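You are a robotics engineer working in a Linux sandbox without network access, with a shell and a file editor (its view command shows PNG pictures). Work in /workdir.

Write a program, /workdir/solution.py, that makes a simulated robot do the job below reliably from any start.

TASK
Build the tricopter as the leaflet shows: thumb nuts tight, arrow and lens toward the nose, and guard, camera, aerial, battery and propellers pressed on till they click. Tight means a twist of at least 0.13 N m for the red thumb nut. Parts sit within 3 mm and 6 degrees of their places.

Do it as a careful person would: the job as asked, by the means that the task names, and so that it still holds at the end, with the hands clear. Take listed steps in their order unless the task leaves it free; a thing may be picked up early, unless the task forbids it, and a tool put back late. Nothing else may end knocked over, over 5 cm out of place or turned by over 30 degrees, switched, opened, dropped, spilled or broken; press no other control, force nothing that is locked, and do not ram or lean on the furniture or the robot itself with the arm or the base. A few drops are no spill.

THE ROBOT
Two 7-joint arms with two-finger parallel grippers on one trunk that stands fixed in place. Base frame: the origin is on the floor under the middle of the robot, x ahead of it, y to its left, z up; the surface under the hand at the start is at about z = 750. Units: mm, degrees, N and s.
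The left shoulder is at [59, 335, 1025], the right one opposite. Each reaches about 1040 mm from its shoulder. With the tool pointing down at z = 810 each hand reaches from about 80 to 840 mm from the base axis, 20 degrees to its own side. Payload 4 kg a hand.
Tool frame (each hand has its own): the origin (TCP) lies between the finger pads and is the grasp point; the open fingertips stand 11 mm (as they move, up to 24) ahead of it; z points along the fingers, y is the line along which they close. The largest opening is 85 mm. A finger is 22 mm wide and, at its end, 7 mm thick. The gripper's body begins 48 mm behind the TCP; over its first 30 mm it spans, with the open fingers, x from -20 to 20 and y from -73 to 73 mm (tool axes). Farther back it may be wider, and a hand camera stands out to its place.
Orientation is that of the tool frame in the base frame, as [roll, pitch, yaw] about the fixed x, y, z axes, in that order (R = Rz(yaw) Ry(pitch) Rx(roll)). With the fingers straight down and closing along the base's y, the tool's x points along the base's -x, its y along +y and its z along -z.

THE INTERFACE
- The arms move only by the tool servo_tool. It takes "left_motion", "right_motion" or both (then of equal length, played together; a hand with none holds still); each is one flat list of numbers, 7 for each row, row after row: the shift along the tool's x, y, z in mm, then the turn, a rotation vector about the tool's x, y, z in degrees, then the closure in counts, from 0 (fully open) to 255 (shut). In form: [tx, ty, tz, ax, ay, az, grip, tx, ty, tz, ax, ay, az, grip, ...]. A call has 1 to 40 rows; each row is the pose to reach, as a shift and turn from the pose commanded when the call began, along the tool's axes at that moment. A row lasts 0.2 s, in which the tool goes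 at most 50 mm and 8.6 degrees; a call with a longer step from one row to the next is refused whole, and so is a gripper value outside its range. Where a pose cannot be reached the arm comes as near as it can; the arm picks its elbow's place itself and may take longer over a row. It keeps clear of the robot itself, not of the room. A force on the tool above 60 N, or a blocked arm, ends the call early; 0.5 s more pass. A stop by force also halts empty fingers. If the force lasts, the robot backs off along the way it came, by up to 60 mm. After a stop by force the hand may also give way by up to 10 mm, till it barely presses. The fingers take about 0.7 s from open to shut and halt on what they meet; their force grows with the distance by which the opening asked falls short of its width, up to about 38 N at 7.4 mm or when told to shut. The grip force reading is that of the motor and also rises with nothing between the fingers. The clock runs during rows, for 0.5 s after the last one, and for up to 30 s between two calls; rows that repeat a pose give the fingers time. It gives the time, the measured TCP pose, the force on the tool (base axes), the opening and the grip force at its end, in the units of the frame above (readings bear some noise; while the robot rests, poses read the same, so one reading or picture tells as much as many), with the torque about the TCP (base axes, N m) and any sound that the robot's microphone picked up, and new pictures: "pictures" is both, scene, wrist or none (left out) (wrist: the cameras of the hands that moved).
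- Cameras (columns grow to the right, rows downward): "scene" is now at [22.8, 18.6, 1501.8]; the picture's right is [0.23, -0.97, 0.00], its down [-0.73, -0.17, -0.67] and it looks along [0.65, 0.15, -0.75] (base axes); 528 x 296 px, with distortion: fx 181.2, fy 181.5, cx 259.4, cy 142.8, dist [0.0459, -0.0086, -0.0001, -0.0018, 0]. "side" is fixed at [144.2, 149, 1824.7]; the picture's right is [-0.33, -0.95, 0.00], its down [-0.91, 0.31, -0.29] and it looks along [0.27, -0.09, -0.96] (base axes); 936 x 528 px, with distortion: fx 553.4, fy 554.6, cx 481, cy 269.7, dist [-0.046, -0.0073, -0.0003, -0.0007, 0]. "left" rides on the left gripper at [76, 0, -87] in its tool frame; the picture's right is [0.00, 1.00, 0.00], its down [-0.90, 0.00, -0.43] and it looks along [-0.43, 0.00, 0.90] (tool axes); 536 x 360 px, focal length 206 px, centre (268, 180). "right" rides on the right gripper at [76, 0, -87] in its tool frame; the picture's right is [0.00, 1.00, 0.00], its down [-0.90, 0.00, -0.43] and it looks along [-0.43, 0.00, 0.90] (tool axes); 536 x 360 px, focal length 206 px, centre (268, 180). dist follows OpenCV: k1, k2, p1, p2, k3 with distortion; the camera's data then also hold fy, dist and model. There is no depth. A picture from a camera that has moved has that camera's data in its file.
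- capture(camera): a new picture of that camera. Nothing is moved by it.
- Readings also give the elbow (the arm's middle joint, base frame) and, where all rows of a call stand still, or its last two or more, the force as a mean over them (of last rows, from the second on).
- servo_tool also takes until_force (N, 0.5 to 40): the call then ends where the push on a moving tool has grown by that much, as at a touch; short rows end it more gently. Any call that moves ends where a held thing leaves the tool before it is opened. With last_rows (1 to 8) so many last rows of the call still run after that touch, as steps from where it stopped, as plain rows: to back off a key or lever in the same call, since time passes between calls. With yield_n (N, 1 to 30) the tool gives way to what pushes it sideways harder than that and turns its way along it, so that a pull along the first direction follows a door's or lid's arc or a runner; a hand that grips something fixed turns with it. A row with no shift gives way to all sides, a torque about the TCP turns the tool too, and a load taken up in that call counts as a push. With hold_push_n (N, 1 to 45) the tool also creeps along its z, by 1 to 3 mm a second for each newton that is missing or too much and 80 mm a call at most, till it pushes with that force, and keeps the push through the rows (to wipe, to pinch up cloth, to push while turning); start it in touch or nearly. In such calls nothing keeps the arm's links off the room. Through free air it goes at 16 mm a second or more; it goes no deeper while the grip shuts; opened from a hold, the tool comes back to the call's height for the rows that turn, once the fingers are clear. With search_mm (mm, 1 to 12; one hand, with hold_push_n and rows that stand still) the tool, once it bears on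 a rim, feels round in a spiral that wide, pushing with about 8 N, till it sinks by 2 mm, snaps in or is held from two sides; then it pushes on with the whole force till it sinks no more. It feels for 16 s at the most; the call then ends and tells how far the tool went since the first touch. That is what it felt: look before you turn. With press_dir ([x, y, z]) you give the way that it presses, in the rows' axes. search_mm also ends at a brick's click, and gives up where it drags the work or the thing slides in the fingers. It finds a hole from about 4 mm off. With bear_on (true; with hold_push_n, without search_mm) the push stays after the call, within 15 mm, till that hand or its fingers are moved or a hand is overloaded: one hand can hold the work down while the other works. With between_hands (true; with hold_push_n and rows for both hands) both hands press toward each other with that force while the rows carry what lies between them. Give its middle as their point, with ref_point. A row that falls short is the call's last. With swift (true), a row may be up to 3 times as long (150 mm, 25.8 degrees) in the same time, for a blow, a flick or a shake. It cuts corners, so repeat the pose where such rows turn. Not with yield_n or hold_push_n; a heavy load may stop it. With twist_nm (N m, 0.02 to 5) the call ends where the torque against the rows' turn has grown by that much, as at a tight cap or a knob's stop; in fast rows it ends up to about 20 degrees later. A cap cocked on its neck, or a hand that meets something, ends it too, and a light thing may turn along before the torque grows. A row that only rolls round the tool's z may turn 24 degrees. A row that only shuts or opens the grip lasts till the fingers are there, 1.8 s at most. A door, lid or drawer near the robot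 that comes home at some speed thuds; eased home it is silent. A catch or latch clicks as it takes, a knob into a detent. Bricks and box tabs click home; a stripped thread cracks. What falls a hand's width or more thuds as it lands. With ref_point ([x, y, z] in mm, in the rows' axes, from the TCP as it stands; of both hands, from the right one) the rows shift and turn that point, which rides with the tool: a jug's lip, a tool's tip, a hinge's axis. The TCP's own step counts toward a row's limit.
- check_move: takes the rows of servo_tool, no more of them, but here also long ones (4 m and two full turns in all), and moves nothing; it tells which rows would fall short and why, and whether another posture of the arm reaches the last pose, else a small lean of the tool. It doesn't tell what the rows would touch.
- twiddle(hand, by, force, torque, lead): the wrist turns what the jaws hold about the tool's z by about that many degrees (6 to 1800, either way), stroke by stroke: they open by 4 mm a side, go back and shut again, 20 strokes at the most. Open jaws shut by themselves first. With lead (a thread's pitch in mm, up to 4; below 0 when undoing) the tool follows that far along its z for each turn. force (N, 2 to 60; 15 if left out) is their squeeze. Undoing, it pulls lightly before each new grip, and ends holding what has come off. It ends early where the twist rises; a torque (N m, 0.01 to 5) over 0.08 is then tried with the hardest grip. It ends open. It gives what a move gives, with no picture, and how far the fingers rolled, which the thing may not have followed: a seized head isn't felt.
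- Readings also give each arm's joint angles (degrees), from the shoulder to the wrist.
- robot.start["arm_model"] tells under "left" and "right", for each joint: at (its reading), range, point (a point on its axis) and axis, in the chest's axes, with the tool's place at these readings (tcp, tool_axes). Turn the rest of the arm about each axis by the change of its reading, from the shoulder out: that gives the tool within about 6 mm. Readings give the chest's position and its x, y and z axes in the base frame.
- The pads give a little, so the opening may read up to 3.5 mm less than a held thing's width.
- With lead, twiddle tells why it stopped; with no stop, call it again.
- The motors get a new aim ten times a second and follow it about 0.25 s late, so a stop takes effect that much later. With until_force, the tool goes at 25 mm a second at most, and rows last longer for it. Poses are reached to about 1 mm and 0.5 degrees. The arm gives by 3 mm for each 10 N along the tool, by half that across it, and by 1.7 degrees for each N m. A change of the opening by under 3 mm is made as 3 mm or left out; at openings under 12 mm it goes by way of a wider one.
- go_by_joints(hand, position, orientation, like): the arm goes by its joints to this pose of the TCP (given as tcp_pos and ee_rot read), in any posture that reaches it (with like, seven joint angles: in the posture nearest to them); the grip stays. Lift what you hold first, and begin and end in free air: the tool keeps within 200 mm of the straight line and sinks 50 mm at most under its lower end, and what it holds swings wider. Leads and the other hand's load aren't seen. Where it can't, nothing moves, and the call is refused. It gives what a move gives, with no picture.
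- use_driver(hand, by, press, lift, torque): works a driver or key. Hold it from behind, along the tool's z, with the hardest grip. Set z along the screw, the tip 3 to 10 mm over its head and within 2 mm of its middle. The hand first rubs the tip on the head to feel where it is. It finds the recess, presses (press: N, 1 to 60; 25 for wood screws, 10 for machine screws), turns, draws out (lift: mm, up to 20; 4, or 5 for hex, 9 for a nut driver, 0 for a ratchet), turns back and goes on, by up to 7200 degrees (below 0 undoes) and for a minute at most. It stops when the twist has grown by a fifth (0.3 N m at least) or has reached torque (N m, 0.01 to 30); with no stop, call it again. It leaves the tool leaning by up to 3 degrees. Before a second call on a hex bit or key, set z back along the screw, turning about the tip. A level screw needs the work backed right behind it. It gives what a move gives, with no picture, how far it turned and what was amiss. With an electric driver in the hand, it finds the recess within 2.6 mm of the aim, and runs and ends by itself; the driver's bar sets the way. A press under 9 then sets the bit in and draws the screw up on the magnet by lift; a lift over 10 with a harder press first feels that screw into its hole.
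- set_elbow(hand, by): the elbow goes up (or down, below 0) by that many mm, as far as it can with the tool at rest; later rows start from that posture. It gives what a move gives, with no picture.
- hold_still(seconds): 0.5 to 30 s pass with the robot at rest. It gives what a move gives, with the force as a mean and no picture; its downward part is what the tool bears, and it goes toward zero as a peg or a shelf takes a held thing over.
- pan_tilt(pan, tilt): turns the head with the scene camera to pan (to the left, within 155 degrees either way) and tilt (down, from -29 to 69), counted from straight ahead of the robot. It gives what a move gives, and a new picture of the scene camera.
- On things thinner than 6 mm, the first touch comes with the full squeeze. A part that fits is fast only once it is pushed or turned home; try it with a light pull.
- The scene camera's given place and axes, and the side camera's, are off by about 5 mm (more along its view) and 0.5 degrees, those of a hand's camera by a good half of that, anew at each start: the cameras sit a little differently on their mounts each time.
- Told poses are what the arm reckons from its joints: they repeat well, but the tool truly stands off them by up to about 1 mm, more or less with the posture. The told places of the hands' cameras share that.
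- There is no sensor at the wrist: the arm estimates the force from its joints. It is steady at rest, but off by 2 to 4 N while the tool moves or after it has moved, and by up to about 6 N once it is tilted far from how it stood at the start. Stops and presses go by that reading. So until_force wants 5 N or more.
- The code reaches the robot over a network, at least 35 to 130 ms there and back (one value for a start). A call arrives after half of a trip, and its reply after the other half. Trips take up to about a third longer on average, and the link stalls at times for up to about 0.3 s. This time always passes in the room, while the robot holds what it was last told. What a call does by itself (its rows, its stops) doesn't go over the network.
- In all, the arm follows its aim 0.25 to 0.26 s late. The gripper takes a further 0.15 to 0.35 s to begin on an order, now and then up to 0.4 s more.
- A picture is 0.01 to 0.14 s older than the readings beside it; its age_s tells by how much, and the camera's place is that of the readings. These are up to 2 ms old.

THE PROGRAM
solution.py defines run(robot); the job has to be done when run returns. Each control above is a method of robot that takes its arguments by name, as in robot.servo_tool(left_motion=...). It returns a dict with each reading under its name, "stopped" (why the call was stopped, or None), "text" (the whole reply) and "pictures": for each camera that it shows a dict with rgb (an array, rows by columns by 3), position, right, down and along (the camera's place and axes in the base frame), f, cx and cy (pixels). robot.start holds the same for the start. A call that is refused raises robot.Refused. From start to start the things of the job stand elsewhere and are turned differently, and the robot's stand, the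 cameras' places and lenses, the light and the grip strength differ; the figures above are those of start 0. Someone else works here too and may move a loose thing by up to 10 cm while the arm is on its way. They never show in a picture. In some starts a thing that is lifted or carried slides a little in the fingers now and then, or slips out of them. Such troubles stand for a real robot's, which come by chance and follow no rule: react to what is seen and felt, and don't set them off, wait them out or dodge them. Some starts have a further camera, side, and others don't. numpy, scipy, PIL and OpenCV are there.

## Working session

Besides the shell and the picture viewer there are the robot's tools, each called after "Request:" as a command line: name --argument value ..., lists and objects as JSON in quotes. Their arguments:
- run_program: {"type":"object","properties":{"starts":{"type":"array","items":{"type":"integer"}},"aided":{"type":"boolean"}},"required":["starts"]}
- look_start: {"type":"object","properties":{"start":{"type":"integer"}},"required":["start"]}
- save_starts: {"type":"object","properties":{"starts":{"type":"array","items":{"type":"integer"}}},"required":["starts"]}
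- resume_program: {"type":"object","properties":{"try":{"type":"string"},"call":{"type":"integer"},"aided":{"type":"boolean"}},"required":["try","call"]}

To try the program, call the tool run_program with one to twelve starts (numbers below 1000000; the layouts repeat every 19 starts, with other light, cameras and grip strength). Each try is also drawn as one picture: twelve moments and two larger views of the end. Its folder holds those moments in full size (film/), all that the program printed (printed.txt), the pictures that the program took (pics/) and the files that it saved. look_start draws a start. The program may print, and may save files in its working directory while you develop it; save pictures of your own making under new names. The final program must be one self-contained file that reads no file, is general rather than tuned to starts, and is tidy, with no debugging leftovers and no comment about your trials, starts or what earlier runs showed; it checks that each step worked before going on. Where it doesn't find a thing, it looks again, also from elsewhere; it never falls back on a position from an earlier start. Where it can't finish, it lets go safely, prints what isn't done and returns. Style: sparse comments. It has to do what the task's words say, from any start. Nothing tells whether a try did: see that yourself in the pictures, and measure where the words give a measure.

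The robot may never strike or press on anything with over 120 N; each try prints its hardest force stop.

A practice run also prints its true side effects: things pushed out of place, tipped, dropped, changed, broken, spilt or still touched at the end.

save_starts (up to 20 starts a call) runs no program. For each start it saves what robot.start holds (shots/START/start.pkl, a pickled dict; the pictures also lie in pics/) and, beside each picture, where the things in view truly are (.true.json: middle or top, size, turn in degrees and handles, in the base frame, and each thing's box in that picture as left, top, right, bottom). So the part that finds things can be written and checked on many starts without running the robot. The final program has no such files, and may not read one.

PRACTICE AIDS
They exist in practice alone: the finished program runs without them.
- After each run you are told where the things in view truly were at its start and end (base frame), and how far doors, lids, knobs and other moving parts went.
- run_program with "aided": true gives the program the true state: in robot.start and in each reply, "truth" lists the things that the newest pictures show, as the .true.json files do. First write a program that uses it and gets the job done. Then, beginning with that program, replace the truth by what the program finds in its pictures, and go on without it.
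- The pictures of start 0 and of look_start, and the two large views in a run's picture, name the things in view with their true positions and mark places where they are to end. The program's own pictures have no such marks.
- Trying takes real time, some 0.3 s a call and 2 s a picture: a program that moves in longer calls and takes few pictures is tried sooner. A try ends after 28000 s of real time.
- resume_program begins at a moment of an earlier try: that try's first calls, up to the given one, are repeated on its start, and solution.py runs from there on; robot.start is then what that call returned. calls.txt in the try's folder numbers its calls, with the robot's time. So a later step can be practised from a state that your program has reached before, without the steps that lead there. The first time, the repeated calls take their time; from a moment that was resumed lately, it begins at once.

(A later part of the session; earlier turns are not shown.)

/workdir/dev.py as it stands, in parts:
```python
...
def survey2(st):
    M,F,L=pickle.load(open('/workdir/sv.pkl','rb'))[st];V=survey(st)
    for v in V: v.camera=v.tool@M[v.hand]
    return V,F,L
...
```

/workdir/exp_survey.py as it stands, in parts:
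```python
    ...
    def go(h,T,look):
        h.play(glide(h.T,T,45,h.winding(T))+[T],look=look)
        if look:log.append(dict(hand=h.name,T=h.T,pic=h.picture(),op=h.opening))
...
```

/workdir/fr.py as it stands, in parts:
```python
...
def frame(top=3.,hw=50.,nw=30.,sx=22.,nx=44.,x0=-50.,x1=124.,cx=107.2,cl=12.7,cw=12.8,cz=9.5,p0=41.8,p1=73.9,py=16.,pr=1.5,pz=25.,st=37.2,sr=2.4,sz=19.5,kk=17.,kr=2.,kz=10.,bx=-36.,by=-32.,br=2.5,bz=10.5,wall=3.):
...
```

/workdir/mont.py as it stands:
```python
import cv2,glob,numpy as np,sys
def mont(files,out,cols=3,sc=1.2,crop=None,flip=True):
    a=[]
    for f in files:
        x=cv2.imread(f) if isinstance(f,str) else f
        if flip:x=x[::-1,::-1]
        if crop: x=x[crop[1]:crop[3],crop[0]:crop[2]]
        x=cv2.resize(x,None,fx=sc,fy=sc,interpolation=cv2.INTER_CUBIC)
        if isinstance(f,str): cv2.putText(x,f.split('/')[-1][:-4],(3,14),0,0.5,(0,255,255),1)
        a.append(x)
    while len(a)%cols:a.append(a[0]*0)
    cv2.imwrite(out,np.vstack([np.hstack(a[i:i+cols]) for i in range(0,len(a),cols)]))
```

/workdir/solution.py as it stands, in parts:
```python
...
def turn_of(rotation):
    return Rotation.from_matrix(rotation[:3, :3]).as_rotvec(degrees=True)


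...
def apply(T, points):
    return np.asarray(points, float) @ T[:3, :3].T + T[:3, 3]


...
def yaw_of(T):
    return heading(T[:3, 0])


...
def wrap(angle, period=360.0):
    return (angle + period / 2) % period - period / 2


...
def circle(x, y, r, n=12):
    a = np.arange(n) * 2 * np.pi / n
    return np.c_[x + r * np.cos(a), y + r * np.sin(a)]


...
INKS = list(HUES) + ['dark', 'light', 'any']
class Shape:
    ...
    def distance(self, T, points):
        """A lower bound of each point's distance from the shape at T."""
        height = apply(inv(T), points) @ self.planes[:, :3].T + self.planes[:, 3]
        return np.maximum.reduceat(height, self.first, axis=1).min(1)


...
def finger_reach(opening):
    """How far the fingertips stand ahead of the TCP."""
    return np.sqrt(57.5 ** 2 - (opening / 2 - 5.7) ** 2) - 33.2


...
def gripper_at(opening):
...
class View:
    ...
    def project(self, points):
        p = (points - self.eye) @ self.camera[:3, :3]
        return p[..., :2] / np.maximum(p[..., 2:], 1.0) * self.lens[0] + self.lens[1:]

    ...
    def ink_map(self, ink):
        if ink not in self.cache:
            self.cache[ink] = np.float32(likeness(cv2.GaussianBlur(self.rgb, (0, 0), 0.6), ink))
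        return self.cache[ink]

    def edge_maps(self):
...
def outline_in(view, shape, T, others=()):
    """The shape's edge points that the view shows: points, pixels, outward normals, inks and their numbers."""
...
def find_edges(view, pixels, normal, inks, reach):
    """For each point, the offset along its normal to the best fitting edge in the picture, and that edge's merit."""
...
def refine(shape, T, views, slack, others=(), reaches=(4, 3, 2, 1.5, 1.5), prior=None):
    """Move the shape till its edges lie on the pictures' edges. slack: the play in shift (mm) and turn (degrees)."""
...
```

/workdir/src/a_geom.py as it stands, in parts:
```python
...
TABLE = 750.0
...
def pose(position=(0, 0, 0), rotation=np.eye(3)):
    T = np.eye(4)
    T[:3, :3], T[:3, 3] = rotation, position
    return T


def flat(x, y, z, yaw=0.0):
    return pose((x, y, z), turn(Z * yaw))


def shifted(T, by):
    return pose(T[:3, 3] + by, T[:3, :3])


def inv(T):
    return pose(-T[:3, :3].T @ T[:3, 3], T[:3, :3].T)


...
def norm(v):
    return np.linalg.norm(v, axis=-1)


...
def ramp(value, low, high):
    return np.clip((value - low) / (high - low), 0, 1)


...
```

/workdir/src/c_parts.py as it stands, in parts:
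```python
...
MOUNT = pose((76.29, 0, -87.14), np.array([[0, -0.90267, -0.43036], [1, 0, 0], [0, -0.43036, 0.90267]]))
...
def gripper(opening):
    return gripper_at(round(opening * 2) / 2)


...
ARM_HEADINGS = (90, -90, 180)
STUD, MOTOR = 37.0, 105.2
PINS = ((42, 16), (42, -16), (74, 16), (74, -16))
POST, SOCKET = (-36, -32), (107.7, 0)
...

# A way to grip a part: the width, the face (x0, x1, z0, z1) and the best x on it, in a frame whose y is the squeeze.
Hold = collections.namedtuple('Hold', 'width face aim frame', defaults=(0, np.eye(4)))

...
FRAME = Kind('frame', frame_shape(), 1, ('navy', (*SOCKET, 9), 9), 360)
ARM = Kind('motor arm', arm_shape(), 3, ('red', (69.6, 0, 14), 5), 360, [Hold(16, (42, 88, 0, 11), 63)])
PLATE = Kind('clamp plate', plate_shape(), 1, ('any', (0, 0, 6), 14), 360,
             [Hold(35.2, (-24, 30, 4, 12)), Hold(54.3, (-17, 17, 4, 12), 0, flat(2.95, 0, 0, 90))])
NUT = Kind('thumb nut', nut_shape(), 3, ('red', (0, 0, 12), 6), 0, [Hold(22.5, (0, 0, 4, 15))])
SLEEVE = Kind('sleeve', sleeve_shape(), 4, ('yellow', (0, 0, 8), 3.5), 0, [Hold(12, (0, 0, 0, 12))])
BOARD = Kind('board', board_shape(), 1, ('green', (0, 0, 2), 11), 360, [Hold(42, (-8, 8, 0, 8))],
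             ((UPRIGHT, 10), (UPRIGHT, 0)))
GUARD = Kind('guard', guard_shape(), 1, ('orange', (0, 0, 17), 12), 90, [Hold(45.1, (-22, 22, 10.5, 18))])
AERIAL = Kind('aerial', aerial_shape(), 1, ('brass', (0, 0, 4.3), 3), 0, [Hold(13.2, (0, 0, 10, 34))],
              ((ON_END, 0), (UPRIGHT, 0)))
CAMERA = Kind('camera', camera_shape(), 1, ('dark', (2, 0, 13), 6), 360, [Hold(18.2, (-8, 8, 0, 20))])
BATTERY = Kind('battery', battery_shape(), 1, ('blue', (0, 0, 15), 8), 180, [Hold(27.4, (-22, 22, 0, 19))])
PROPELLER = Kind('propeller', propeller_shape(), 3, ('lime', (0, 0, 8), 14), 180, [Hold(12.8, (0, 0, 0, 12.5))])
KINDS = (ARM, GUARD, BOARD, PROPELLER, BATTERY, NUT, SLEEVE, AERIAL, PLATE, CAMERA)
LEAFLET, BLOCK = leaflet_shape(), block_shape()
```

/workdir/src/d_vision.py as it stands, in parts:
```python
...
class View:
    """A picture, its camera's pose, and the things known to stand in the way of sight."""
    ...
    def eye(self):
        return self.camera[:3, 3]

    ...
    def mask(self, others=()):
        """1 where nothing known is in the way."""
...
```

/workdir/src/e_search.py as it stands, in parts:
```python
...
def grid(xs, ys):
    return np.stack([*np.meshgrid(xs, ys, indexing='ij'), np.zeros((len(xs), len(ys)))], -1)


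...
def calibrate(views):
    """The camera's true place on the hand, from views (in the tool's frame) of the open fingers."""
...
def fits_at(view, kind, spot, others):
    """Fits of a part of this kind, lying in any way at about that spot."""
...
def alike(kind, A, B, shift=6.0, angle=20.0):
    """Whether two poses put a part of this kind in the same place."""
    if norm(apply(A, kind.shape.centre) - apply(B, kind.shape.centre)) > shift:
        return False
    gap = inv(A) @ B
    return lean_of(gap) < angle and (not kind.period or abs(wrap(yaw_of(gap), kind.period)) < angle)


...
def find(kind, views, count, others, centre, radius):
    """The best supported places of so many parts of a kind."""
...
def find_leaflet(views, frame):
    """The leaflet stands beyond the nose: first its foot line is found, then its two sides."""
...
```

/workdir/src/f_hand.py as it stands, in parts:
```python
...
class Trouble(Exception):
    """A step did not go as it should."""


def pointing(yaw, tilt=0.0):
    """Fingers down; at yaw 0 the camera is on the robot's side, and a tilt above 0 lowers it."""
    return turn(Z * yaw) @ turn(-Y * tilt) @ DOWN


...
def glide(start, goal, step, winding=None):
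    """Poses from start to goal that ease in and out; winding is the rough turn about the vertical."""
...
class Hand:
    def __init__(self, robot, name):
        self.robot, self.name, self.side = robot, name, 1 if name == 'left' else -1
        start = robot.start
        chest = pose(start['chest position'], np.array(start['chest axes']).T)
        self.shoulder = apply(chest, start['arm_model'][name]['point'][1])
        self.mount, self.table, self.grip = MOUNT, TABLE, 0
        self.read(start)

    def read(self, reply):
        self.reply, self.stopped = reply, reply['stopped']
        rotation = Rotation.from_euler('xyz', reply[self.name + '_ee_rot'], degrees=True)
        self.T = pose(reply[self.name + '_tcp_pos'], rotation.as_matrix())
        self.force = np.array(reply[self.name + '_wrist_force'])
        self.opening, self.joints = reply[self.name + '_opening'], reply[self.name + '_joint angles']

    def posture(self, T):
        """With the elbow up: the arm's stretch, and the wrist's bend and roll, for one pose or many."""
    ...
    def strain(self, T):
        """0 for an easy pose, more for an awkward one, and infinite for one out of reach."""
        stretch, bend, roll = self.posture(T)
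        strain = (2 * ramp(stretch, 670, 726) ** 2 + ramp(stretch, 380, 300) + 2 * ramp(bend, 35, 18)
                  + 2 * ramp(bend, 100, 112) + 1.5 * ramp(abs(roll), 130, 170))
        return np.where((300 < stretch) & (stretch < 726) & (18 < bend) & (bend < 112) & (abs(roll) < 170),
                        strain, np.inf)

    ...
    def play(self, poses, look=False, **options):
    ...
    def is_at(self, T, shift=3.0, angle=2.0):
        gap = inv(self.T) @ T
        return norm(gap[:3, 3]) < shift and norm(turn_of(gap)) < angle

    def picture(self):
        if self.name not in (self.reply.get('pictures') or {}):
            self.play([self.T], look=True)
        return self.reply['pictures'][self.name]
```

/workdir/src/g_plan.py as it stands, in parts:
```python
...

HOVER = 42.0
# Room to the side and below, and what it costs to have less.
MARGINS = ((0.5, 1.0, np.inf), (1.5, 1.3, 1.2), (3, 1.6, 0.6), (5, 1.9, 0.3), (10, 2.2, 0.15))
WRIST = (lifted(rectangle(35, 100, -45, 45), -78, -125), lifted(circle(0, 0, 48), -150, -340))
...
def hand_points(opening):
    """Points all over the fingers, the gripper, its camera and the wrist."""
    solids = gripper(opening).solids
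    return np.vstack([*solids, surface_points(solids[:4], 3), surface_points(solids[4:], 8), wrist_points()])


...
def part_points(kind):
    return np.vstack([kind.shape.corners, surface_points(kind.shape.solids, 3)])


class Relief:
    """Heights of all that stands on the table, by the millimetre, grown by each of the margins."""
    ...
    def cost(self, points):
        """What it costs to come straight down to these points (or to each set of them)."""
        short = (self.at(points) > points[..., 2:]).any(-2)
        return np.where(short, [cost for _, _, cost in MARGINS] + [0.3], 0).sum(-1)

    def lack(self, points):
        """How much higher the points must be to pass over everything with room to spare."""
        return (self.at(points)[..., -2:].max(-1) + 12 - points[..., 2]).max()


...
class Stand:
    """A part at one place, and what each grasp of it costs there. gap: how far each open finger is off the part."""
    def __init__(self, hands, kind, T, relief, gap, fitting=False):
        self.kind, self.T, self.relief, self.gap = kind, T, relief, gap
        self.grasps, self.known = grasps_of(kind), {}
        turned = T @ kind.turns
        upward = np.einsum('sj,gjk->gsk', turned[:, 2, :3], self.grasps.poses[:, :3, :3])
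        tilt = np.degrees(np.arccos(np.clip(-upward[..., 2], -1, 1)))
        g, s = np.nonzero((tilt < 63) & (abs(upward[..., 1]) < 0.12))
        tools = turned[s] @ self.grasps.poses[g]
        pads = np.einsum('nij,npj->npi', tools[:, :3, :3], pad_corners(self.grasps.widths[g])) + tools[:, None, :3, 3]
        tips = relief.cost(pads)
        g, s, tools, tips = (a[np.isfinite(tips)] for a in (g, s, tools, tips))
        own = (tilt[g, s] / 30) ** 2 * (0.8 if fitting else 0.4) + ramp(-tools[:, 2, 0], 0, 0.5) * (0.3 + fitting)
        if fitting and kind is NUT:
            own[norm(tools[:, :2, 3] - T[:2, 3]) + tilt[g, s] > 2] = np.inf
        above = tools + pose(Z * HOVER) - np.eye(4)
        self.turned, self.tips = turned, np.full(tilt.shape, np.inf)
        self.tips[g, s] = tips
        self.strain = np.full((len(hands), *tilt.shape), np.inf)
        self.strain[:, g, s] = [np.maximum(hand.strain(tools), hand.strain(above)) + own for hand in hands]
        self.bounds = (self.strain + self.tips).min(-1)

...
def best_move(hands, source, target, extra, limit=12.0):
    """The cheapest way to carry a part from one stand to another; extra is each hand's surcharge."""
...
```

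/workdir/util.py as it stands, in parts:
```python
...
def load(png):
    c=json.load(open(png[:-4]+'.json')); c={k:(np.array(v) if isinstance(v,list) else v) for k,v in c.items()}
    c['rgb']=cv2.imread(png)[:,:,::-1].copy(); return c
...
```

```bash
cd /workdir && python - <<'E'
p='src/c_parts.py';s=open(p).read()
s=s.replace('''# A way to grip a part: the width, the face (x0, x1, z0, z1) and the best x on it, in a frame whose y is the squeeze.
Hold = collections.namedtuple('Hold', 'width face aim frame', defaults=(0, np.eye(4)))''','''# A way to grip a part: the width, the face (x0, x1, z0, z1) and the best x on it, in a frame whose y is the squeeze.
Hold = collections.namedtuple('Hold', 'width face aim frame', defaults=(0, np.eye(4)))''')
s+='''
# A part's place on the frame; entry: how far above it the part first meets its pins; click: whether it is pressed on.
Seat = collections.namedtuple('Seat', 'name kind T entry click', defaults=(False,))
SIDES = dict(zip(('left', 'right', 'tail'), ARM_HEADINGS))
STEPS = ([Seat(f'{side} motor arm', ARM, flat(0, 0, 0, yaw), 18) for side, yaw in SIDES.items()],
         [Seat('clamp plate', PLATE, flat(0, 0, 11.1), 10)],
         [Seat(f'{side} thumb nut', NUT, flat(0, 0, 15, yaw) @ flat(STUD, 0, 0), 6) for side, yaw in SIDES.items()],
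         [Seat(f'sleeve {k}', SLEEVE, flat(x, y, 3), 23.5) for k, (x, y) in enumerate(PINS, 1)],
         [Seat('board', BOARD, flat(58, 0, 14.8), 11.5)],
         [Seat('guard', GUARD, flat(58, 0, 16.7), 9.5, True)],
         [Seat('aerial', AERIAL, flat(*POST, 3), 8, True)],
         [Seat('camera', CAMERA, flat(*SOCKET, 3), 6.5, True)],
         [Seat('battery', BATTERY, flat(2.95, 0, 14), 9, True)],
         [Seat(f'{side} propeller', PROPELLER, flat(0, 0, 28, yaw) @ flat(MOTOR, 0, 0), 9, True)
          for side, yaw in SIDES.items()])
'''
open(p,'w').write(s)

p='src/g_plan.py';s=open(p).read()
s=s.replace('''        if fitting and kind is NUT:
            own[norm(tools[:, :2, 3] - T[:2, 3]) + tilt[g, s] > 2] = np.inf
''','''        if fitting and kind is NUT:
            off_axis = norm(tools[:, :2, 3] - T[:2, 3]) + tilt[g, s]
            own[(off_axis > 2) | (pads[:, 0, 2] < T[2, 3] + NUT_GRIP)[np.isfinite(tips)]] = np.inf
''')
s=s.replace('''        tips = relief.cost(pads)
        g, s, tools, tips = (a[np.isfinite(tips)] for a in (g, s, tools, tips))''','''        tips = relief.cost(pads)
        g, s, tools, pads, tips = (a[np.isfinite(tips)] for a in (g, s, tools, pads, tips))''')
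s=s.replace("(pads[:, 0, 2] < T[2, 3] + NUT_GRIP)[np.isfinite(tips)]]","(pads[:, 0, 2] < T[2, 3] + NUT_GRIP - 0.5)]")
s=s.replace("HOVER = 42.0\n","HOVER = 42.0\nNUT_GRIP = 10.0  # fingertips above a nut's foot, to turn clear of the battery tray\n")
open(p,'w').write(s)

p='src/f_hand.py';s=open(p).read()
s=s.replace("+ 2 * ramp(bend, 100, 112) + 1.5 * ramp(abs(roll), 130, 170))","+ 2 * ramp(bend, 100, 112) + 1.5 * ramp(abs(roll), 130, 170) + abs(roll) / 900)")
a=s.index("    def picture(self):")
s=s[:a]+'''    def go(self, goal, step=10.0, rest=1, look=False, **options):
        """A short, straight move."""
        return self.play(glide(self.T, goal, step) + [goal] * rest, look, **options)

    def rise(self, height, step=10.0, **options):
        return self.go(shifted(self.T, Z * height), step, **options)

    def aim_fingers(self, opening):
        self.grip = float(np.clip(255 * (1 - opening / 85), 0, 255))

    def set_fingers(self, opening, look=False):
        self.aim_fingers(opening)
        self.play([self.T], look)

    def picture(self):
        """The hand camera's picture and lens, taken at rest."""
        if self.name not in (self.reply.get('pictures') or {}):
            self.play([self.T], look=True)
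        picture = self.reply['pictures'][self.name]
        u, _, v = np.linalg.svd(np.c_[picture['right'], picture['down'], picture['along']])
        self.T = pose(picture['position'], u @ v) @ inv(MOUNT)
        return picture['rgb'], np.array([picture['f'], picture['cx'] - 0.5, picture['cy'] - 0.5])

    def view(self, origin=None):
        """What the hand's camera sees, in the base's frame or, given the identity, in the tool's."""
        rgb, lens = self.picture()
        tool = self.T if origin is None else origin
        return View(rgb, tool @ self.mount, lens, [(gripper(self.opening), tool, 1.5)])
'''
s=s.replace("self.mount, self.table, self.grip = MOUNT, TABLE, 0","self.mount, self.grip = MOUNT, 0\n        self.parking = pose((420, 400 * self.side, 950), pointing(60 * self.side))")
open(p,'w').write(s)
E
python - <<'E'
import pickle
s=pickle.load(open('/workdir/shots/0/start.pkl','rb'))
print(s.keys());print({k:v for k,v in s['pictures']['left'].items() if k!='rgb'})
for st in range(19):
    s=pickle.load(open(f'/workdir/shots/{st}/start.pkl','rb'));print(st,s['pictures']['left']['f'],s['pictures']['right']['f'],s['pictures']['left']['rgb'].shape,s['left_tcp_pos'],s['right_tcp_pos'])
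E
```

```text
dict_keys(['stopped', 'text', 't', 'left_tcp_pos', 'left_ee_rot', 'left_wrist_force', 'left_wrist_torque', 'left_opening', 'left_gripper_force', 'left_joint angles', 'left_elbow', 'right_tcp_pos', 'right_ee_rot', 'right_wrist_force', 'right_wrist_torque', 'right_opening', 'right_gripper_force', 'right_joint angles', 'right_elbow', 'chest position', 'chest axes', 'head pan, tilt', 'pictures', 'arm_model'])
{'position': array([ 439.4,  171.7, 1081. ]), 'right': array([-6.e-04,  1.e+00, -3.e-04]), 'down': array([9.016e-01, 7.000e-04, 4.327e-01]), 'along': array([ 0.4327, -0.    , -0.9016]), 'f': 206.5, 'cx': 268.0, 'cy': 180.0, 'age_s': 0.048}
0 206.5 206.5 (360, 536, 3) [515.6, 171.7, 993.8] [484.3, -246.3, 1061.9]
1 206.5 206.5 (360, 536, 3) [416.0, 196.8, 1082.1] [473.8, -266.5, 1011.4]
2 206.5 206.5 (360, 536, 3) [501.2, 209.5, 1021.0] [505.7, -199.0, 1048.3]
3 206.5 206.5 (360, 536, 3) [442.5, 126.2, 1041.1] [489.5, -236.6, 1034.9]
4 206.5 206.5 (360, 536, 3) [487.4, 240.7, 1058.7] [428.0, -168.8, 1060.4]
5 206.5 206.5 (360, 536, 3) [494.4, 225.3, 999.0] [494.0, -225.7, 1018.8]
6 206.5 206.5 (360, 536, 3) [541.5, 45.0, 1088.3] [479.0, -404.8, 996.5]
7 206.5 206.5 (360, 536, 3) [500.4, 211.7, 1013.7] [508.2, -193.0, 1021.5]
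8 206.5 206.5 (360, 536, 3) [426.0, 172.9, 1073.6] [497.9, -219.1, 1014.7]
9 206.5 206.5 (360, 536, 3) [529.1, 123.3, 1015.5] [497.6, -412.4, 1071.2]
10 206.5 206.5 (360, 536, 3) [528.1, 129.1, 1007.1] [466.6, -278.7, 1059.1]
11 206.5 206.5 (360, 536, 3) [525.7, 137.3, 984.3] [500.9, -326.5, 1019.1]
12 206.5 206.5 (360, 536, 3) [513.2, 178.1, 1023.6] [483.7, -248.4, 1039.9]
13 206.5 206.5 (360, 536, 3) [480.6, 253.4, 1084.7] [441.8, -126.5, 1084.8]
14 206.5 206.5 (360, 536, 3) [540.3, 58.9, 1079.1] [485.4, -396.3, 1043.8]
15 206.5 206.5 (360, 536, 3) [486.9, 241.2, 1051.3] [514.8, -296.7, 1011.3]
16 206.5 206.5 (360, 536, 3) [502.2, 207.9, 1057.3] [476.5, -261.3, 1081.2]
17 206.5 206.5 (360, 536, 3) [515.6, 171.2, 1041.9] [492.1, -232.2, 1002.3]
18 206.5 206.5 (360, 536, 3) [527.1, 132.9, 1011.9] [458.5, -291.9, 1059.5]
```

```bash
cd /workdir && cat > src/h_bench.py <<'E'


# ---------------------------------------------------------------- the bench

class Part:
    def __init__(self, kind, T):
        self.kind, self.T, self.seat = kind, T, None


class Bench:
    """What stands on the table, as far as the hands have seen it, and their ways over it."""

    def __init__(self, robot):
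        self.robot, self.hands = robot, [Hand(robot, name) for name in ('left', 'right')]
        self.frame, self.leaflet, self.blocks, self.parts = None, None, [], []
        self.unknown = np.zeros(Relief.SIZE, bool)

    def fixtures(self):
        return [(shape, T, 1.0) for shape, T in ((FRAME.shape, self.frame), (LEAFLET, self.leaflet),
                                                 *((BLOCK, T) for T in self.blocks)) if T is not None]

    def things(self, *without):
        return self.fixtures() + [(part.kind.shape, part.T, 1.0) for part in self.parts if part not in without]

    def loose(self, kind=None):
        return [part for part in self.parts if not part.seat and kind in (None, part.kind)]

    def relief(self, *without, more=()):
        return Relief(self.things(*without) + list(more), self.unknown)

    def travel(self, hand, goal, held=None, look=False):
        """Up, across and down to goal, with the other hand out of the way."""
        for other in self.hands:
            if other is not hand and not other.is_at(other.parking, 20, 10):
                self.cross(other, other.parking)
        self.cross(hand, goal, held, look)

    def cross(self, hand, goal, held=None, look=False):
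        points = np.r_[hand_points(round(hand.opening)), hand_points(round(85 * (1 - hand.grip / 255)))]
        if held:
            points = np.r_[points, apply(inv(hand.T) @ held.T, part_points(held.kind))]
        poses = route(hand, goal, points, self.relief(held), 25 if held else 40)
        grasp = held and inv(held.T) @ hand.T
        arrived = hand.play(poses + [goal] * 2, look)
        if held:
            held.T = hand.T @ inv(grasp)
        if not arrived or not hand.is_at(goal, 6, 4):
            raise Trouble(f'the {hand.name} hand fell short on its way ({hand.stopped})')

    def survey(self):
        """Both hands look over the table; the first time, their cameras are calibrated on the open fingers."""
        shots = []
        for hand in self.hands:
            hand.aim_fingers(85)
            own = [(self.robot.start['pictures'][hand.name]['rgb'], None, None)]
            for y in (76, 226, 376):
                self.travel(hand, pose((590, y * hand.side, 923), pointing(90 * hand.side)), look=True)
                own.append((*hand.picture(), hand.T))
            if hand.mount is MOUNT:
                hand.mount = inv(calibrate([View(rgb, MOUNT, own[-1][1]) for rgb, _, _ in own]).T) @ MOUNT
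            shots += [View(rgb, T @ hand.mount, lens, [(gripper(85), T, 2.0)]) for rgb, lens, T in own[1:]]
        self.views = shots
        return shots

    def take_stock(self):
        views, middle = self.survey(), np.array([600, 0, TABLE])
        if self.frame is None:
            fits = find(FRAME, views[::3], 1, [], middle + 50 * X, 250)
            if not fits or fits[0].score < 0.4:
                raise Trouble('the frame was not found')
            self.frame = fits[0].T
            self.leaflet = find_leaflet(views, self.frame).T
        self.parts = [part for part in self.parts if part.seat]
        for kind in KINDS:
            count = kind.count - sum(part.kind is kind for part in self.parts)
            if count:
                self.parts += [Part(kind, fit.T) for fit in find(kind, views, count, self.things(), middle, 560)]
        for board in self.loose(BOARD):
            if not self.blocks and board.T[2, 3] > TABLE + 5:
                self.blocks.append(flat(*board.T[:2, 3], TABLE))
        self.unknown = clutter(views, self.things())
E
cat >> src/g_plan.py <<'E'


def route(hand, goal, points, relief, step):
    """Poses that take the hand up, across and down, drawn back toward the robot where that is the lower way."""
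    best, winding = (np.inf, None), hand.winding(goal)
    for pull in (0, 70, 140, 210):
        ends = [shifted(T, Z * np.clip(relief.lack(apply(T, points)), 0, 90)) for T in (hand.T, goal)]
        bends = [shifted(T, -X * np.clip(T[0, 3] - 420, 0, pull)) for T in ends]
        legs = [(ends[0], bends[0], 0), (*bends, winding), (bends[1], ends[1], 0)]
        across = np.array([T for a, b, spin in legs for T in glide(a, b, 15, spin)])
        rise = max(0, max(relief.lack(apply(T, points)) for T in across))
        across[:, 2, 3] += rise
        cost = rise + 0.1 * pull + 10 * (hand.posture(across)[0] > 728).sum()
        if cost < best[0]:
            up = [(shifted(a, Z * rise), shifted(b, Z * rise), spin) for a, b, spin in legs]
            best = cost, [(hand.T, up[0][0], 0), *up, (up[-1][1], goal, 0)]
        if best[0] < 0.1 * pull + 7:
            break
    return [T for a, b, spin in best[1] if abs(a - b).max() > 0.02 or abs(spin) > 180 for T in glide(a, b, step, spin)]


def clutter(views, things):
    """Where no view shows the bare table, nor a known thing."""
    points = grid(*(np.arange(2, size, 4.0) for size in Relief.SIZE)) + [*Relief.CORNER, TABLE]
    known = np.uint8(Relief(things, np.zeros(Relief.SIZE)).height[2::4, 2::4] > TABLE)
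    bare = cv2.dilate(known, np.ones((11, 11))) > 0
    for view in views:
        pixels = np.float32(view.project(points))
        plain = view.ink_map(INKS.index('table')) * view.mask() * (view.edge_maps().max(0) < 0.4)
        bare |= (cv2.remap(np.float32(plain), pixels, None, cv2.INTER_LINEAR) > 0.5) & (norm(points - view.eye) < 560)
    unknown = cv2.morphologyEx(np.uint8(~bare), cv2.MORPH_OPEN, np.ones((4, 4)))
    return cv2.resize(unknown, Relief.SIZE[::-1], interpolation=cv2.INTER_NEAREST) > 0


def free_spots(relief, unknown, kind, near):
    """A few places with room for a part, in easy reach of both hands."""
    room = cv2.distanceTransform(np.uint8((relief.height <= TABLE) & ~unknown), cv2.DIST_L2, 5)[::10, ::10]
    spots = grid(*(np.arange(0, size, 10.0) for size in Relief.SIZE)) + [*Relief.CORNER, TABLE]
    away = norm(((spots - [500, 0, TABLE]) * [1.5, 1, 0]))
    score = np.minimum(room, kind.shape.radius + 40) - 0.2 * np.maximum(away - 150, 0) - 0.02 * norm(spots - near)
    score[room < kind.shape.radius + 8] = -np.inf
    for _ in range(5):
        best = np.unravel_index(score.argmax(), score.shape)
        if np.isfinite(score[best]):
            yield spots[best]
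            score[norm(spots - spots[best]) < 70] = -np.inf
E
cat > src/i_job.py <<'E'


# ---------------------------------------------------------------- the job

IN_HAND = (1.5, 0.3, 1.0, 0.5, 3, 0.5)
SEATED = (2, 2, 0.6, 0.2, 0.2, 2)


class Job(Bench):
    def __init__(self, robot):
        super().__init__(robot)
        self.busy = None

    # ---- choosing

    def filled(self, seat):
        return next((part for part in self.parts if part.seat is seat), None)

    def place_of(self, seat):
        """Where the part belongs; a propeller goes by its motor arm."""
        for arm in self.parts:
            if seat.kind is PROPELLER and arm.kind is ARM and arm.seat:
                if abs(wrap(yaw_of(arm.seat.T) - yaw_of(seat.T))) < 1:
                    return arm.T @ inv(arm.seat.T) @ seat.T
        return self.frame @ seat.T

    def to_come(self, before=None):
        """The parts that are yet to be fitted (ahead of the step with that seat), as things in their places."""
        steps = itertools.takewhile(lambda step: not any(seat is before for seat in step), STEPS)
        return [(seat.kind.shape, self.place_of(seat), 1.0) for step in steps for seat in step if not self.filled(seat)]

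    def source(self, part, *without):
        return Stand(self.hands, part.kind, part.T, self.relief(part, *without), 4)

    def target(self, seat, *without):
        relief = self.relief(*without, more=self.to_come(seat))
        return Stand(self.hands, seat.kind, self.place_of(seat), relief, 2.5, fitting=True)

    def plan(self, source, target, limit=12.0):
        return best_move(self.hands, source, target, [0.3 * (hand is not self.busy) for hand in self.hands], limit)

    def in_the_way(self, seat):
        """Loose parts that lie where this one is to go, or so near that they could not be taken later."""
        points = apply(self.place_of(seat), part_points(seat.kind))
        points[:, 2] = np.minimum(points[:, 2], TABLE + 6)
        gaps = {part: part.kind.shape.distance(shifted(part.T, Z * (TABLE - part.T[2, 3]) * (part.kind is BOARD)),
                                               points).min() for part in self.loose()}
        return [part for part in sorted(gaps, key=gaps.get) if gaps[part] < (9 if seat.kind is ARM else 2)]

    def plan_rest(self, part, seat):
        """A move to a free spot from which the part can well be taken to its seat; and the cost of the two."""
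        kind, best = part.kind, (np.inf, None)
        source, target = self.source(part), self.target(seat, *self.loose())
        relief = self.relief(part, more=self.to_come())
        fair = 1.5 + sum(share * (stand.bounds + stand.grasps.costs).min() for share, stand in ((0.5, source), (1, target)))
        for spot in free_spots(relief, self.unknown, kind, part.T[:3, 3]):
            for rest in (rest for rest in kind.rests if rest[2, 3] < 5 or rest[2, 2] < 0.9):
                for yaw in range(0, kind.period or 1 if rest[2, 2] > 0.9 else 360, 45):
                    T = flat(0, 0, TABLE, yaw_of(part.T) + yaw) @ rest
                    middle = Stand(self.hands, kind, shifted(T, (spot - apply(T, kind.shape.centre)) * (X + Y)), relief, 4)
                    second = best_move(self.hands, middle, target, (0, 0), min(12, best[0]))
                    first = second and self.plan(source, middle, min(12, 2 * (best[0] - second.cost)))
                    if first:
                        best = 0.5 * first.cost + second.cost, first
                    if best[0] < fair:
                        return best
        return best

    def advance(self, seats):
        """One move toward filling the seats: fit a part, or first put one where it is better placed."""
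        kind, options = seats[0].kind, []
        parts = self.loose(kind)
        if not parts:
            raise Lost(f'no {kind.name} in sight')
        sources = [self.source(part) for part in parts]
        for seat in seats:
            blocking, target = self.in_the_way(seat), self.target(seat, *self.in_the_way(seat))
            for part, source in zip(parts, sources):
                move, others = self.plan(source, target), [other for other in blocking if other is not part]
                options.append(((move.cost if move else 12) + 3 * len(others), move, part, seat, others, target))
        _, move, part, seat, others, target = min(options, key=lambda option: option[0])
        for other in others:
            return self.put_aside(other)
        if not move or move.cost > (target.bounds + target.grasps.costs).min() + 3:
            cost, aside = self.plan_rest(part, seat)
            if aside and (not move or cost + 1.5 < move.cost):
                return self.shift(part, aside)
        if not move:
            raise Trouble(f'no way to take the {kind.name}')
        if self.fetch(part, move):
            self.fit(part, move, seat)

    def put_aside(self, part):
        seat = next(seat for step in STEPS for seat in step if seat.kind is part.kind and not self.filled(seat))
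        _, move = self.plan_rest(part, seat)
        if not move:
            raise Trouble(f'no way to move the {part.kind.name} aside')
        self.shift(part, move)

    # ---- taking

    def relocate(self, part, view):
        """Find the part again in a close view."""
        kind, others = part.kind, self.things(part)
        spot = apply(part.T, kind.anchor)
        fits = [refine(kind.shape, part.T, [view], LYING, others)]
        if fits[0].score < 0.7 or kind in (PLATE, CAMERA):
            fits += fits_at(view, kind, spot, others)
        if max(fit.score for fit in fits) < 0.55:
            fits += find(kind, [view], 1, others, spot, 130)
        best = max(fits, key=lambda fit: fit.score + 0.05 * (fit is fits[0]))
        LOG('relocate', kind.name, [round(f.score, 2) for f in fits], 'moved', best.T[:3, 3] - part.T[:3, 3], round(wrap(yaw_of(best.T) - yaw_of(part.T)), 1), 'z', round(best.T[2, 3], 2))  #DEV
        SHOW('pick', view, [(kind.shape, best.T)], others)  #DEV
        if best.score < 0.4:
            raise Lost(f'the {kind.name} is not where it was')
        part.T = best.T

    def fetch(self, part, move):
        """Take the part; False if a close look shows that it calls for a new plan."""
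        hand, before = move.hand, part.T
        LOG('fetch', part.kind.name, hand.name, 'cost', round(move.cost, 1), 'tip', apply(move.grasp, [0, 0, finger_reach(move.width)]), 'at', part.T[:3, 3])  #DEV
        self.busy = hand
        hand.aim_fingers(move.width + 8)
        self.travel(hand, shifted(move.start @ move.grasp, Z * HOVER), look=True)
        self.relocate(part, hand.view())
        if not alike(part.kind, before, part.T, 4, 8):
            return False
        part.T = part.T @ inv(before) @ move.start
        goal = part.T @ move.grasp
        hand.go(shifted(goal, Z * (HOVER - 8)), 8, rest=0)
        if not hand.go(goal, 5, until_force=9):
            hand.go(shifted(goal, Z * HOVER))
            raise Trouble(f'the fingers met something by the {part.kind.name}')
        LOG(' down: err', hand.T[:3, 3] - goal[:3, 3], 'f', hand.force)  #DEV
        hand.set_fingers(move.width - 4 if part.kind is SLEEVE else 0, look=True)
        LOG(' shut: op', hand.opening, 'of', move.width, 'err', hand.T[:3, 3] - goal[:3, 3], 'f', hand.force, hand.reply[hand.name + '_gripper_force'])  #DEV
        if not -3.8 < hand.opening - move.width < 1.5:
            self.let_go(hand, move.width + 8)
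            raise Trouble(f'missed the {part.kind.name}')
        self.check_hold(hand, part, inv(hand.T) @ part.T, (1.5, 0.3, 0.3, 0.3, 0.3, 0.5))
        return True

    def check_hold(self, hand, part, held, slack=IN_HAND):
        """See how the part sits in the fingers; held is its likely pose in the tool's frame."""
        view = hand.view(np.eye(4))
        fit = refine(part.kind.shape, held, [view], slack)
        LOG(' hold', round(fit.score, 2), 'shift', fit.T[:3, 3] - held[:3, 3], 'turn', turn_of(fit.T @ inv(held)), 'sd', fit.spread, 'op', hand.opening)  #DEV
        SHOW('hold', view, [(part.kind.shape, fit.T)])  #DEV
        part.T = hand.T @ fit.T
        return fit.T

    def let_go(self, hand, opening):
        hand.set_fingers(opening)
        hand.rise(HOVER, 8, look=True)

    # ---- putting

    def shift(self, part, move):
        if self.fetch(part, move):
            hand, held = move.hand, inv(move.hand.T) @ part.T
            self.travel(hand, shifted(move.goal @ inv(held), Z * 20), part, look=True)
            held = self.check_hold(hand, part, held)
            hand.go(move.goal @ inv(held), 2.5, until_force=7)
            LOG(' set down', hand.T @ held[:, 3] - move.goal[:, 3], hand.stopped, hand.force)  #DEV
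            part.T = move.goal
            self.let_go(hand, move.width + 8)
            self.relocate(part, hand.view())

    def locate(self, view, seat, held):
        """Fit the frame, or the motor arm that a propeller goes on, to a close view."""
        arms = [part for part in self.parts if part.kind is ARM and seat.kind is PROPELLER]
        if arms:
            arm = min(arms, key=lambda arm: abs(wrap(yaw_of(arm.seat.T) - yaw_of(seat.T))))
            fit = refine(ARM.shape, arm.T, [view], SEATED, self.things(arm))
            LOG(' arm', round(fit.score, 2), fit.count, fit.T[:3, 3] - arm.T[:3, 3], turn_of(fit.T), fit.spread)  #DEV
            SHOW('arm', view, [(ARM.shape, fit.T), (held.kind.shape, held.T)], self.things(arm, held))  #DEV
            arm.T = fit.T
            return
        fit = refine(FRAME.shape, self.frame, [view], SEATED, self.things()[1:], prior=flat(*self.frame[:2, 3], TABLE, yaw_of(self.frame)))
        LOG(' frame', round(fit.score, 2), fit.count, fit.T[:3, 3], turn_of(fit.T), fit.spread)  #DEV
        SHOW('frame', view, [(FRAME.shape, fit.T), (held.kind.shape, held.T)], self.things(held)[1:])  #DEV
        for part in self.parts:
            if part.seat:
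                part.T = fit.T @ inv(self.frame) @ part.T
        self.frame = fit.T

    def fit(self, part, move, seat):
        hand, held = move.hand, inv(move.hand.T) @ part.T
        turned = inv(self.place_of(seat)) @ move.goal
        turned = flat(0, 0, 0, yaw_of(turned))
        goal = lambda height: shifted(self.place_of(seat) @ turned @ inv(held), Z * height)
        self.travel(hand, goal(seat.entry + 12), part, look=True)
        for _ in range(2):
            held = self.check_hold(hand, part, held)
            self.locate(hand.view(), seat, part)
            LOG(' off', goal(seat.entry + 12)[:3, 3] - hand.T[:3, 3], turn_of(goal(0) @ inv(hand.T)))  #DEV
            if hand.is_at(goal(seat.entry + 12), 1.0, 1.0):
                break
            hand.go(goal(seat.entry + 12), 3, rest=2, look=True)
        hand.go(goal(seat.entry + 4), 4)
        hand.go(goal(-1.5), 1.5, until_force=7)
        height = lambda: round(hand.T[2, 3] - goal(0)[2, 3], 2)
        LOG(' insert', seat.name, 'err', hand.T[:3, 3] - goal(0)[:3, 3], hand.force, hand.stopped, SAY(hand))  #DEV
        if seat.click or height() > 3:
            hand.play([hand.T] * 8, hold_push_n=25 if seat.click else 8, search_mm=3, press_dir=(-hand.T[2, :3]).tolist())
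            LOG(' search', 'err', hand.T[:3, 3] - goal(0)[:3, 3], hand.force, hand.stopped, SAY(hand))  #DEV
        if seat.kind is NUT:
            for _ in range(3):
                hand.read(self.robot.twiddle(hand=hand.name, by=720, force=15, torque=0.2, lead=1.5))
                LOG(' twiddle', 'err', hand.T[:3, 3] - goal(0)[:3, 3], hand.force, hand.stopped, hand.opening, SAY(hand))  #DEV
                if hand.stopped:
                    break
        part.T, part.seat = self.place_of(seat) @ turned, seat
        self.let_go(hand, move.width + 5)
        view = hand.view()
        fit = refine(part.kind.shape, part.T, [view], (1, 1, 3, 2, 2, 2), self.things(part))
        LOG(' seated', round(fit.score, 2), (inv(part.T) @ fit.T)[:3, 3], turn_of(inv(part.T) @ fit.T), fit.spread)  #DEV
        SHOW('seated', view, [(part.kind.shape, fit.T)], self.things(part))  #DEV

    def build(self):
        if not self.parts:
            self.take_stock()
        for step in STEPS:
            for _ in range(12):
                CHECKPOINT(self)  #DEV
                seats = [seat for seat in step if not self.filled(seat)]
                if not seats:
                    break
                self.advance(seats)


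def run(robot):
    job = Job(robot)
    job = RESUME(job)  #DEV
    job.build()
E
python - <<'E'
p='/workdir/src/f_hand.py';s=open(p).read()
s=s.replace('''    """A step did not go as it should."""
''','''    """A step did not go as it should."""


class Lost(Trouble):
    """A part is not where it was last seen."""
''')
open(p,'w').write(s)
E
cat > hooks.py <<'E'


import pickle, glob, os, time, sys, traceback
np.set_printoptions(precision=2, suppress=True, linewidth=200)
_S = dict(t=0, n=0, calls=0, job=None, t0=time.time())
exec(open('/workdir/devopts.py').read())
def LOG(*a):
    with open('log.txt', 'a') as f: print(f"[{_S['calls']} {_S['t']:.0f}s]", *a, file=f)
def SAY(hand):
    return ' | '.join(l for l in hand.reply['text'].split('\n') if not l.startswith(('left_', 'right_', 'chest', 'head', 't:')))[:700]
def SHOW(tag, view, items, others=()):
    sc = 3
    raw = cv2.resize((np.clip(view.rgb / 2, 0, 1) ** 0.7 * 255).astype(np.uint8)[:, :, ::-1], None, fx=sc, fy=sc, interpolation=cv2.INTER_CUBIC)
    for shape, T in items:
        P, px, n, inks, _ = outline_in(view, shape, T, list(others) + [(s, U, 1) for s, U in items if s is not shape])
        if not len(P): continue
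        off, m = find_edges(view, px, n, inks, 1.5)
        for p, o, mm in zip(px, off, m):
            cv2.circle(raw, tuple(np.rint(((p + 0.5) * sc - 0.5) * 16).astype(int)), 14, (0, 255, 0) if mm > 0.2 and abs(o) < 0.8 else (255, 0, 255), -1, cv2.LINE_AA, 4)
    c = view.project(apply(items[-1][1], items[-1][0].centre)); c = np.clip((c + 0.5) * sc, 0, view.size * sc)
    im = np.ascontiguousarray(cv2.getRectSubPix(raw, (600, 480), tuple(np.rint(c) - 0.5))[::-1, ::-1])
    _S['n'] += 1; name = f"v{_S['n']:03d}_{_S['calls']}_{tag}"
    cv2.putText(im, name, (3, 16), 0, 0.6, (0, 255, 255), 1); cv2.imwrite(name + '.jpg', im)
    if OPT.get('dump'):
        pickle.dump(dict(rgb=np.float16(view.rgb), camera=view.camera, lens=view.lens, blockers=[(_name(s), T, m) for s, T, m in view.blockers],
                         items=[(_name(s), T) for s, T in items], others=[(_name(s), T, m) for s, T, m in others]), open(name + '.pkl', 'wb'))
def _name(s):
    for k in (FRAME, *KINDS):
        if k.shape is s: return k.name
    if s is LEAFLET: return 'leaflet'
    if s is BLOCK: return 'block'
    for o in np.arange(0, 90, 0.5):
        if gripper_at(float(o)) is s: return float(o)
_SEATS = [s for st in STEPS for s in st]
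def CHECKPOINT(job):
    st = dict(frame=job.frame, leaflet=job.leaflet, blocks=job.blocks, unknown=np.packbits(job.unknown), calls=_S['calls'],
              parts=[(p.kind.name, p.T, p.seat and p.seat.name, {k: v for k, v in vars(p).items() if k not in ('kind', 'T', 'seat')}) for p in job.parts],
              hands=[(h.mount, h.grip, h.shoulder) for h in job.hands])
    key = '%.1f_%.0f_%.0f' % (_S['t'], *_S.get('key', (0, 0)))
    pickle.dump(st, open(f'state_{key}.pkl', 'wb')); LOG('CHECKPOINT', sum(bool(p.seat) for p in job.parts), 'real', round(time.time() - _S['t0']))
    if sum(bool(p.seat) for p in job.parts) >= OPT.get('until', 99): raise SystemExit
def RESUME(job):
    r = job.robot.start
    if r['t'] > 0:
        _S['t'] = r['t']
        fs = [f for f in glob.glob('/workdir/runs/%s/state_*.pkl' % OPT['from'])]
        f = min(fs, key=lambda f: abs(float(os.path.basename(f).split('_')[1]) - r['t']) if 'call' not in OPT else abs(pickle.load(open(f, 'rb'))['calls'] - OPT['call']))
        st = pickle.load(open(f, 'rb')); _S['calls'] = st['calls']; LOG('resumed', f, r['t'])
        job.frame, job.leaflet, job.blocks = st['frame'], st['leaflet'], st['blocks']
        job.unknown = np.unpackbits(st['unknown'])[:np.prod(Relief.SIZE)].reshape(Relief.SIZE) > 0
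        for k, T, seat, extra in st['parts']:
            p = Part(next(x for x in KINDS if x.name == k), T); p.seat = seat and next(s for s in _SEATS if s.name == seat); vars(p).update(extra); job.parts.append(p)
        for h, (m, g, sh) in zip(job.hands, st['hands']): h.mount, h.grip, h.shoulder = m, g, sh
    return job
class _Robot:
    def __init__(s, r):
        s.r = r; s.Refused = r.Refused; s.start = dict(r.start)
        if 'arm_model' not in s.start:
            s0 = pickle.load(open('/workdir/shots/0/start.pkl', 'rb'))
            for k in ('arm_model', 'chest position', 'chest axes'): s.start.setdefault(k, s0[k])
    def __getattr__(s, n):
        def call(**kw):
            out = getattr(s.r, n)(**kw); _S['calls'] += 1; _S['t'] = out.get('t', _S['t'])
            with open('replies.txt', 'a') as f: print('==', _S['calls'], n, {k: (len(v) // 7 if k.endswith('motion') else v) for k, v in kw.items()}, '\n' + out['text'], file=f)
            return out
        return call
_run = run
def run(robot):
    try: _run(_Robot(robot))
    except SystemExit: pass
    except Exception: LOG(traceback.format_exc()); print(traceback.format_exc()[-600:])
E
echo "OPT=dict(until=4,dump=1)" > devopts.py
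cat > build.sh <<'E'
#!/bin/sh
cd /workdir
if [ "$1" = final ]; then cat src/[a-z]_*.py | grep -v '#DEV$' > solution.py; else cat src/[a-z]_*.py hooks.py > solution.py; fi
python -c "import ast;ast.parse(open('solution.py').read())" && wc -l solution.py
E
./build.sh
cat > t11.py <<'E'
exec(open('dev.py').read())
res=pickle.load(open('found.pkl','rb'));ims=[]
class Rb:
    def __init__(s,st):s.start=pickle.load(open(f'shots/{st}/start.pkl','rb'))
def mk(st):
    V,F,L=survey2(st);j=Job(Rb(st));j.frame,j.leaflet=F,L
    j.parts=[Part(k,T) for k in KINDS for T,_ in res[st,k.name]];j.blocks=[flat(*j.loose(BOARD)[0].T[:2,3],750)]
    j.unknown=clutter(V,j.things());return j
for st in map(int,sys.argv[1:]):
    j=mk(st);log=[];t0=time.time()
    def desc(m):
        a,b=m.start@m.grasp,m.goal@m.grasp
        return f"{m.hand.name[0]}{m.cost:.1f}"+''.join(f"/{np.degrees(np.arcsin(-x[2,0])):.0f}" for x in (a,b) if abs(a[2,0])+abs(b[2,0])>0.1)
    def fetch(p,m): j.busy=m.hand;return True
    def fit(p,m,seat): p.T=m.goal;p.seat=seat;log.append(p.kind.name[:3]+' '+desc(m))
    def shift(p,m): p.T=m.goal;log.append('**SHIFT '+p.kind.name+' '+desc(m)+str(m.goal[:2,3].round()))
    j.fetch,j.fit,j.shift=fetch,fit,shift;CHECKPOINT=lambda j:0
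    h0=j.relief().height
    try:j.build()
    except Trouble as e:log.append('!!!!!'+str(e))
    print(st,round(time.time()-t0),', '.join(log),flush=True)
    im=np.dstack([np.clip((h0-750)*8,0,255),np.clip((j.relief().height-750)*8,0,255),j.unknown*120]).astype(np.uint8)[::-1,::-1];ims.append(cv2.resize(im,None,fx=0.4,fy=0.4))
mont(ims,'/tmp/a.png',3,1,flip=False)
E
python t11.py 0 1 7 13 17 18
```

```text
1580 solution.py
0 26 **SHIFT thumb nut r0.4[ 520. -170.], mot r1.7, **SHIFT sleeve r0.5[560. 110.], mot r1.7, **SHIFT propeller r0.5[380. 240.], mot l2.6, cla l1.1, thu l1.6, thu r1.8, thu r1.8, sle r0.8, sle r0.9, sle r1.4, sle l1.5, boa r1.8, gua r2.5, **SHIFT aerial r4.6/45/-45[580. 130.], aer l0.5, **SHIFT camera r1.5/-15/-15[583. -94.], cam r0.5, bat l2.7, pro l1.0, pro r1.2, pro r0.9
1 18 mot l1.5, **SHIFT sleeve l0.5[570. 110.], mot l1.3, **SHIFT thumb nut l0.1[380. -40.], mot r2.2, cla l1.5, thu l1.6, thu l1.6, thu r2.1, sle r0.9, sle r1.1, sle l1.6, sle l1.4, boa r1.8, gua l2.8, **SHIFT aerial l4.3/45/-45[580. -70.], aer l0.2, cam r0.4, bat r3.8, pro r1.0, pro r1.1, pro l1.4
7 20 mot l1.5, **SHIFT board l1.3[ 490. -120.], mot r1.9, **SHIFT aerial r4.3/45/-45[420. 150.], mot l3.1, cla l2.1, thu l1.6, thu l1.6, thu l2.2, sle r1.5, sle r1.6, sle r1.9/-15/-15, sle l2.5/-15/-15, boa l1.7, gua l3.2, aer r0.5, cam r1.2/-15/-15, bat r2.4, pro r0.9, pro r0.9, pro r3.0/15/15
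13 24 **SHIFT battery l0.4[420.  40.], mot l1.5, **SHIFT thumb nut l0.2[ 500. -100.], mot l1.6, **SHIFT propeller r1.0[630. -10.], mot r2.1, cla l1.5, thu l1.6, thu l1.6, thu l3.2, sle l0.9, sle l0.9, sle l1.1, sle l1.3, boa r2.6/-15/-15, **SHIFT guard r0.2[ 480. -150.], gua l2.8, **SHIFT aerial r4.8/45/-45[590. -50.], aer l0.4, cam l0.4, bat l2.3, pro l0.9, pro l1.2, pro l1.7
17 16 mot r1.5, mot l1.5, mot l1.6, cla l1.2, thu l1.6, thu r1.9, thu r2.4, sle l1.2, sle l1.1, sle r1.7, sle l2.4/-15/-15, boa r2.1, gua r2.5, **SHIFT aerial r5.9/-60/30[ 430. -100.], aer r0.2, cam r1.2, bat l2.9, pro r1.2, pro r0.9, pro r2.3/-15/-15
18 20 mot l1.5, **SHIFT camera r0.6[537. 126.], mot l1.2, **SHIFT thumb nut l0.2[460. 130.], mot l1.8, cla l2.1/-15/-15, thu l1.5, thu l1.7, thu r3.1, sle r0.9, sle r1.0, sle r1.2, sle l1.5, boa r1.9, gua l2.8, **SHIFT aerial r4.9/45/-45[580.  40.], aer l0.2, cam r0.4, bat r2.4, pro r1.0, pro r1.0, pro r2.6/15/15
```

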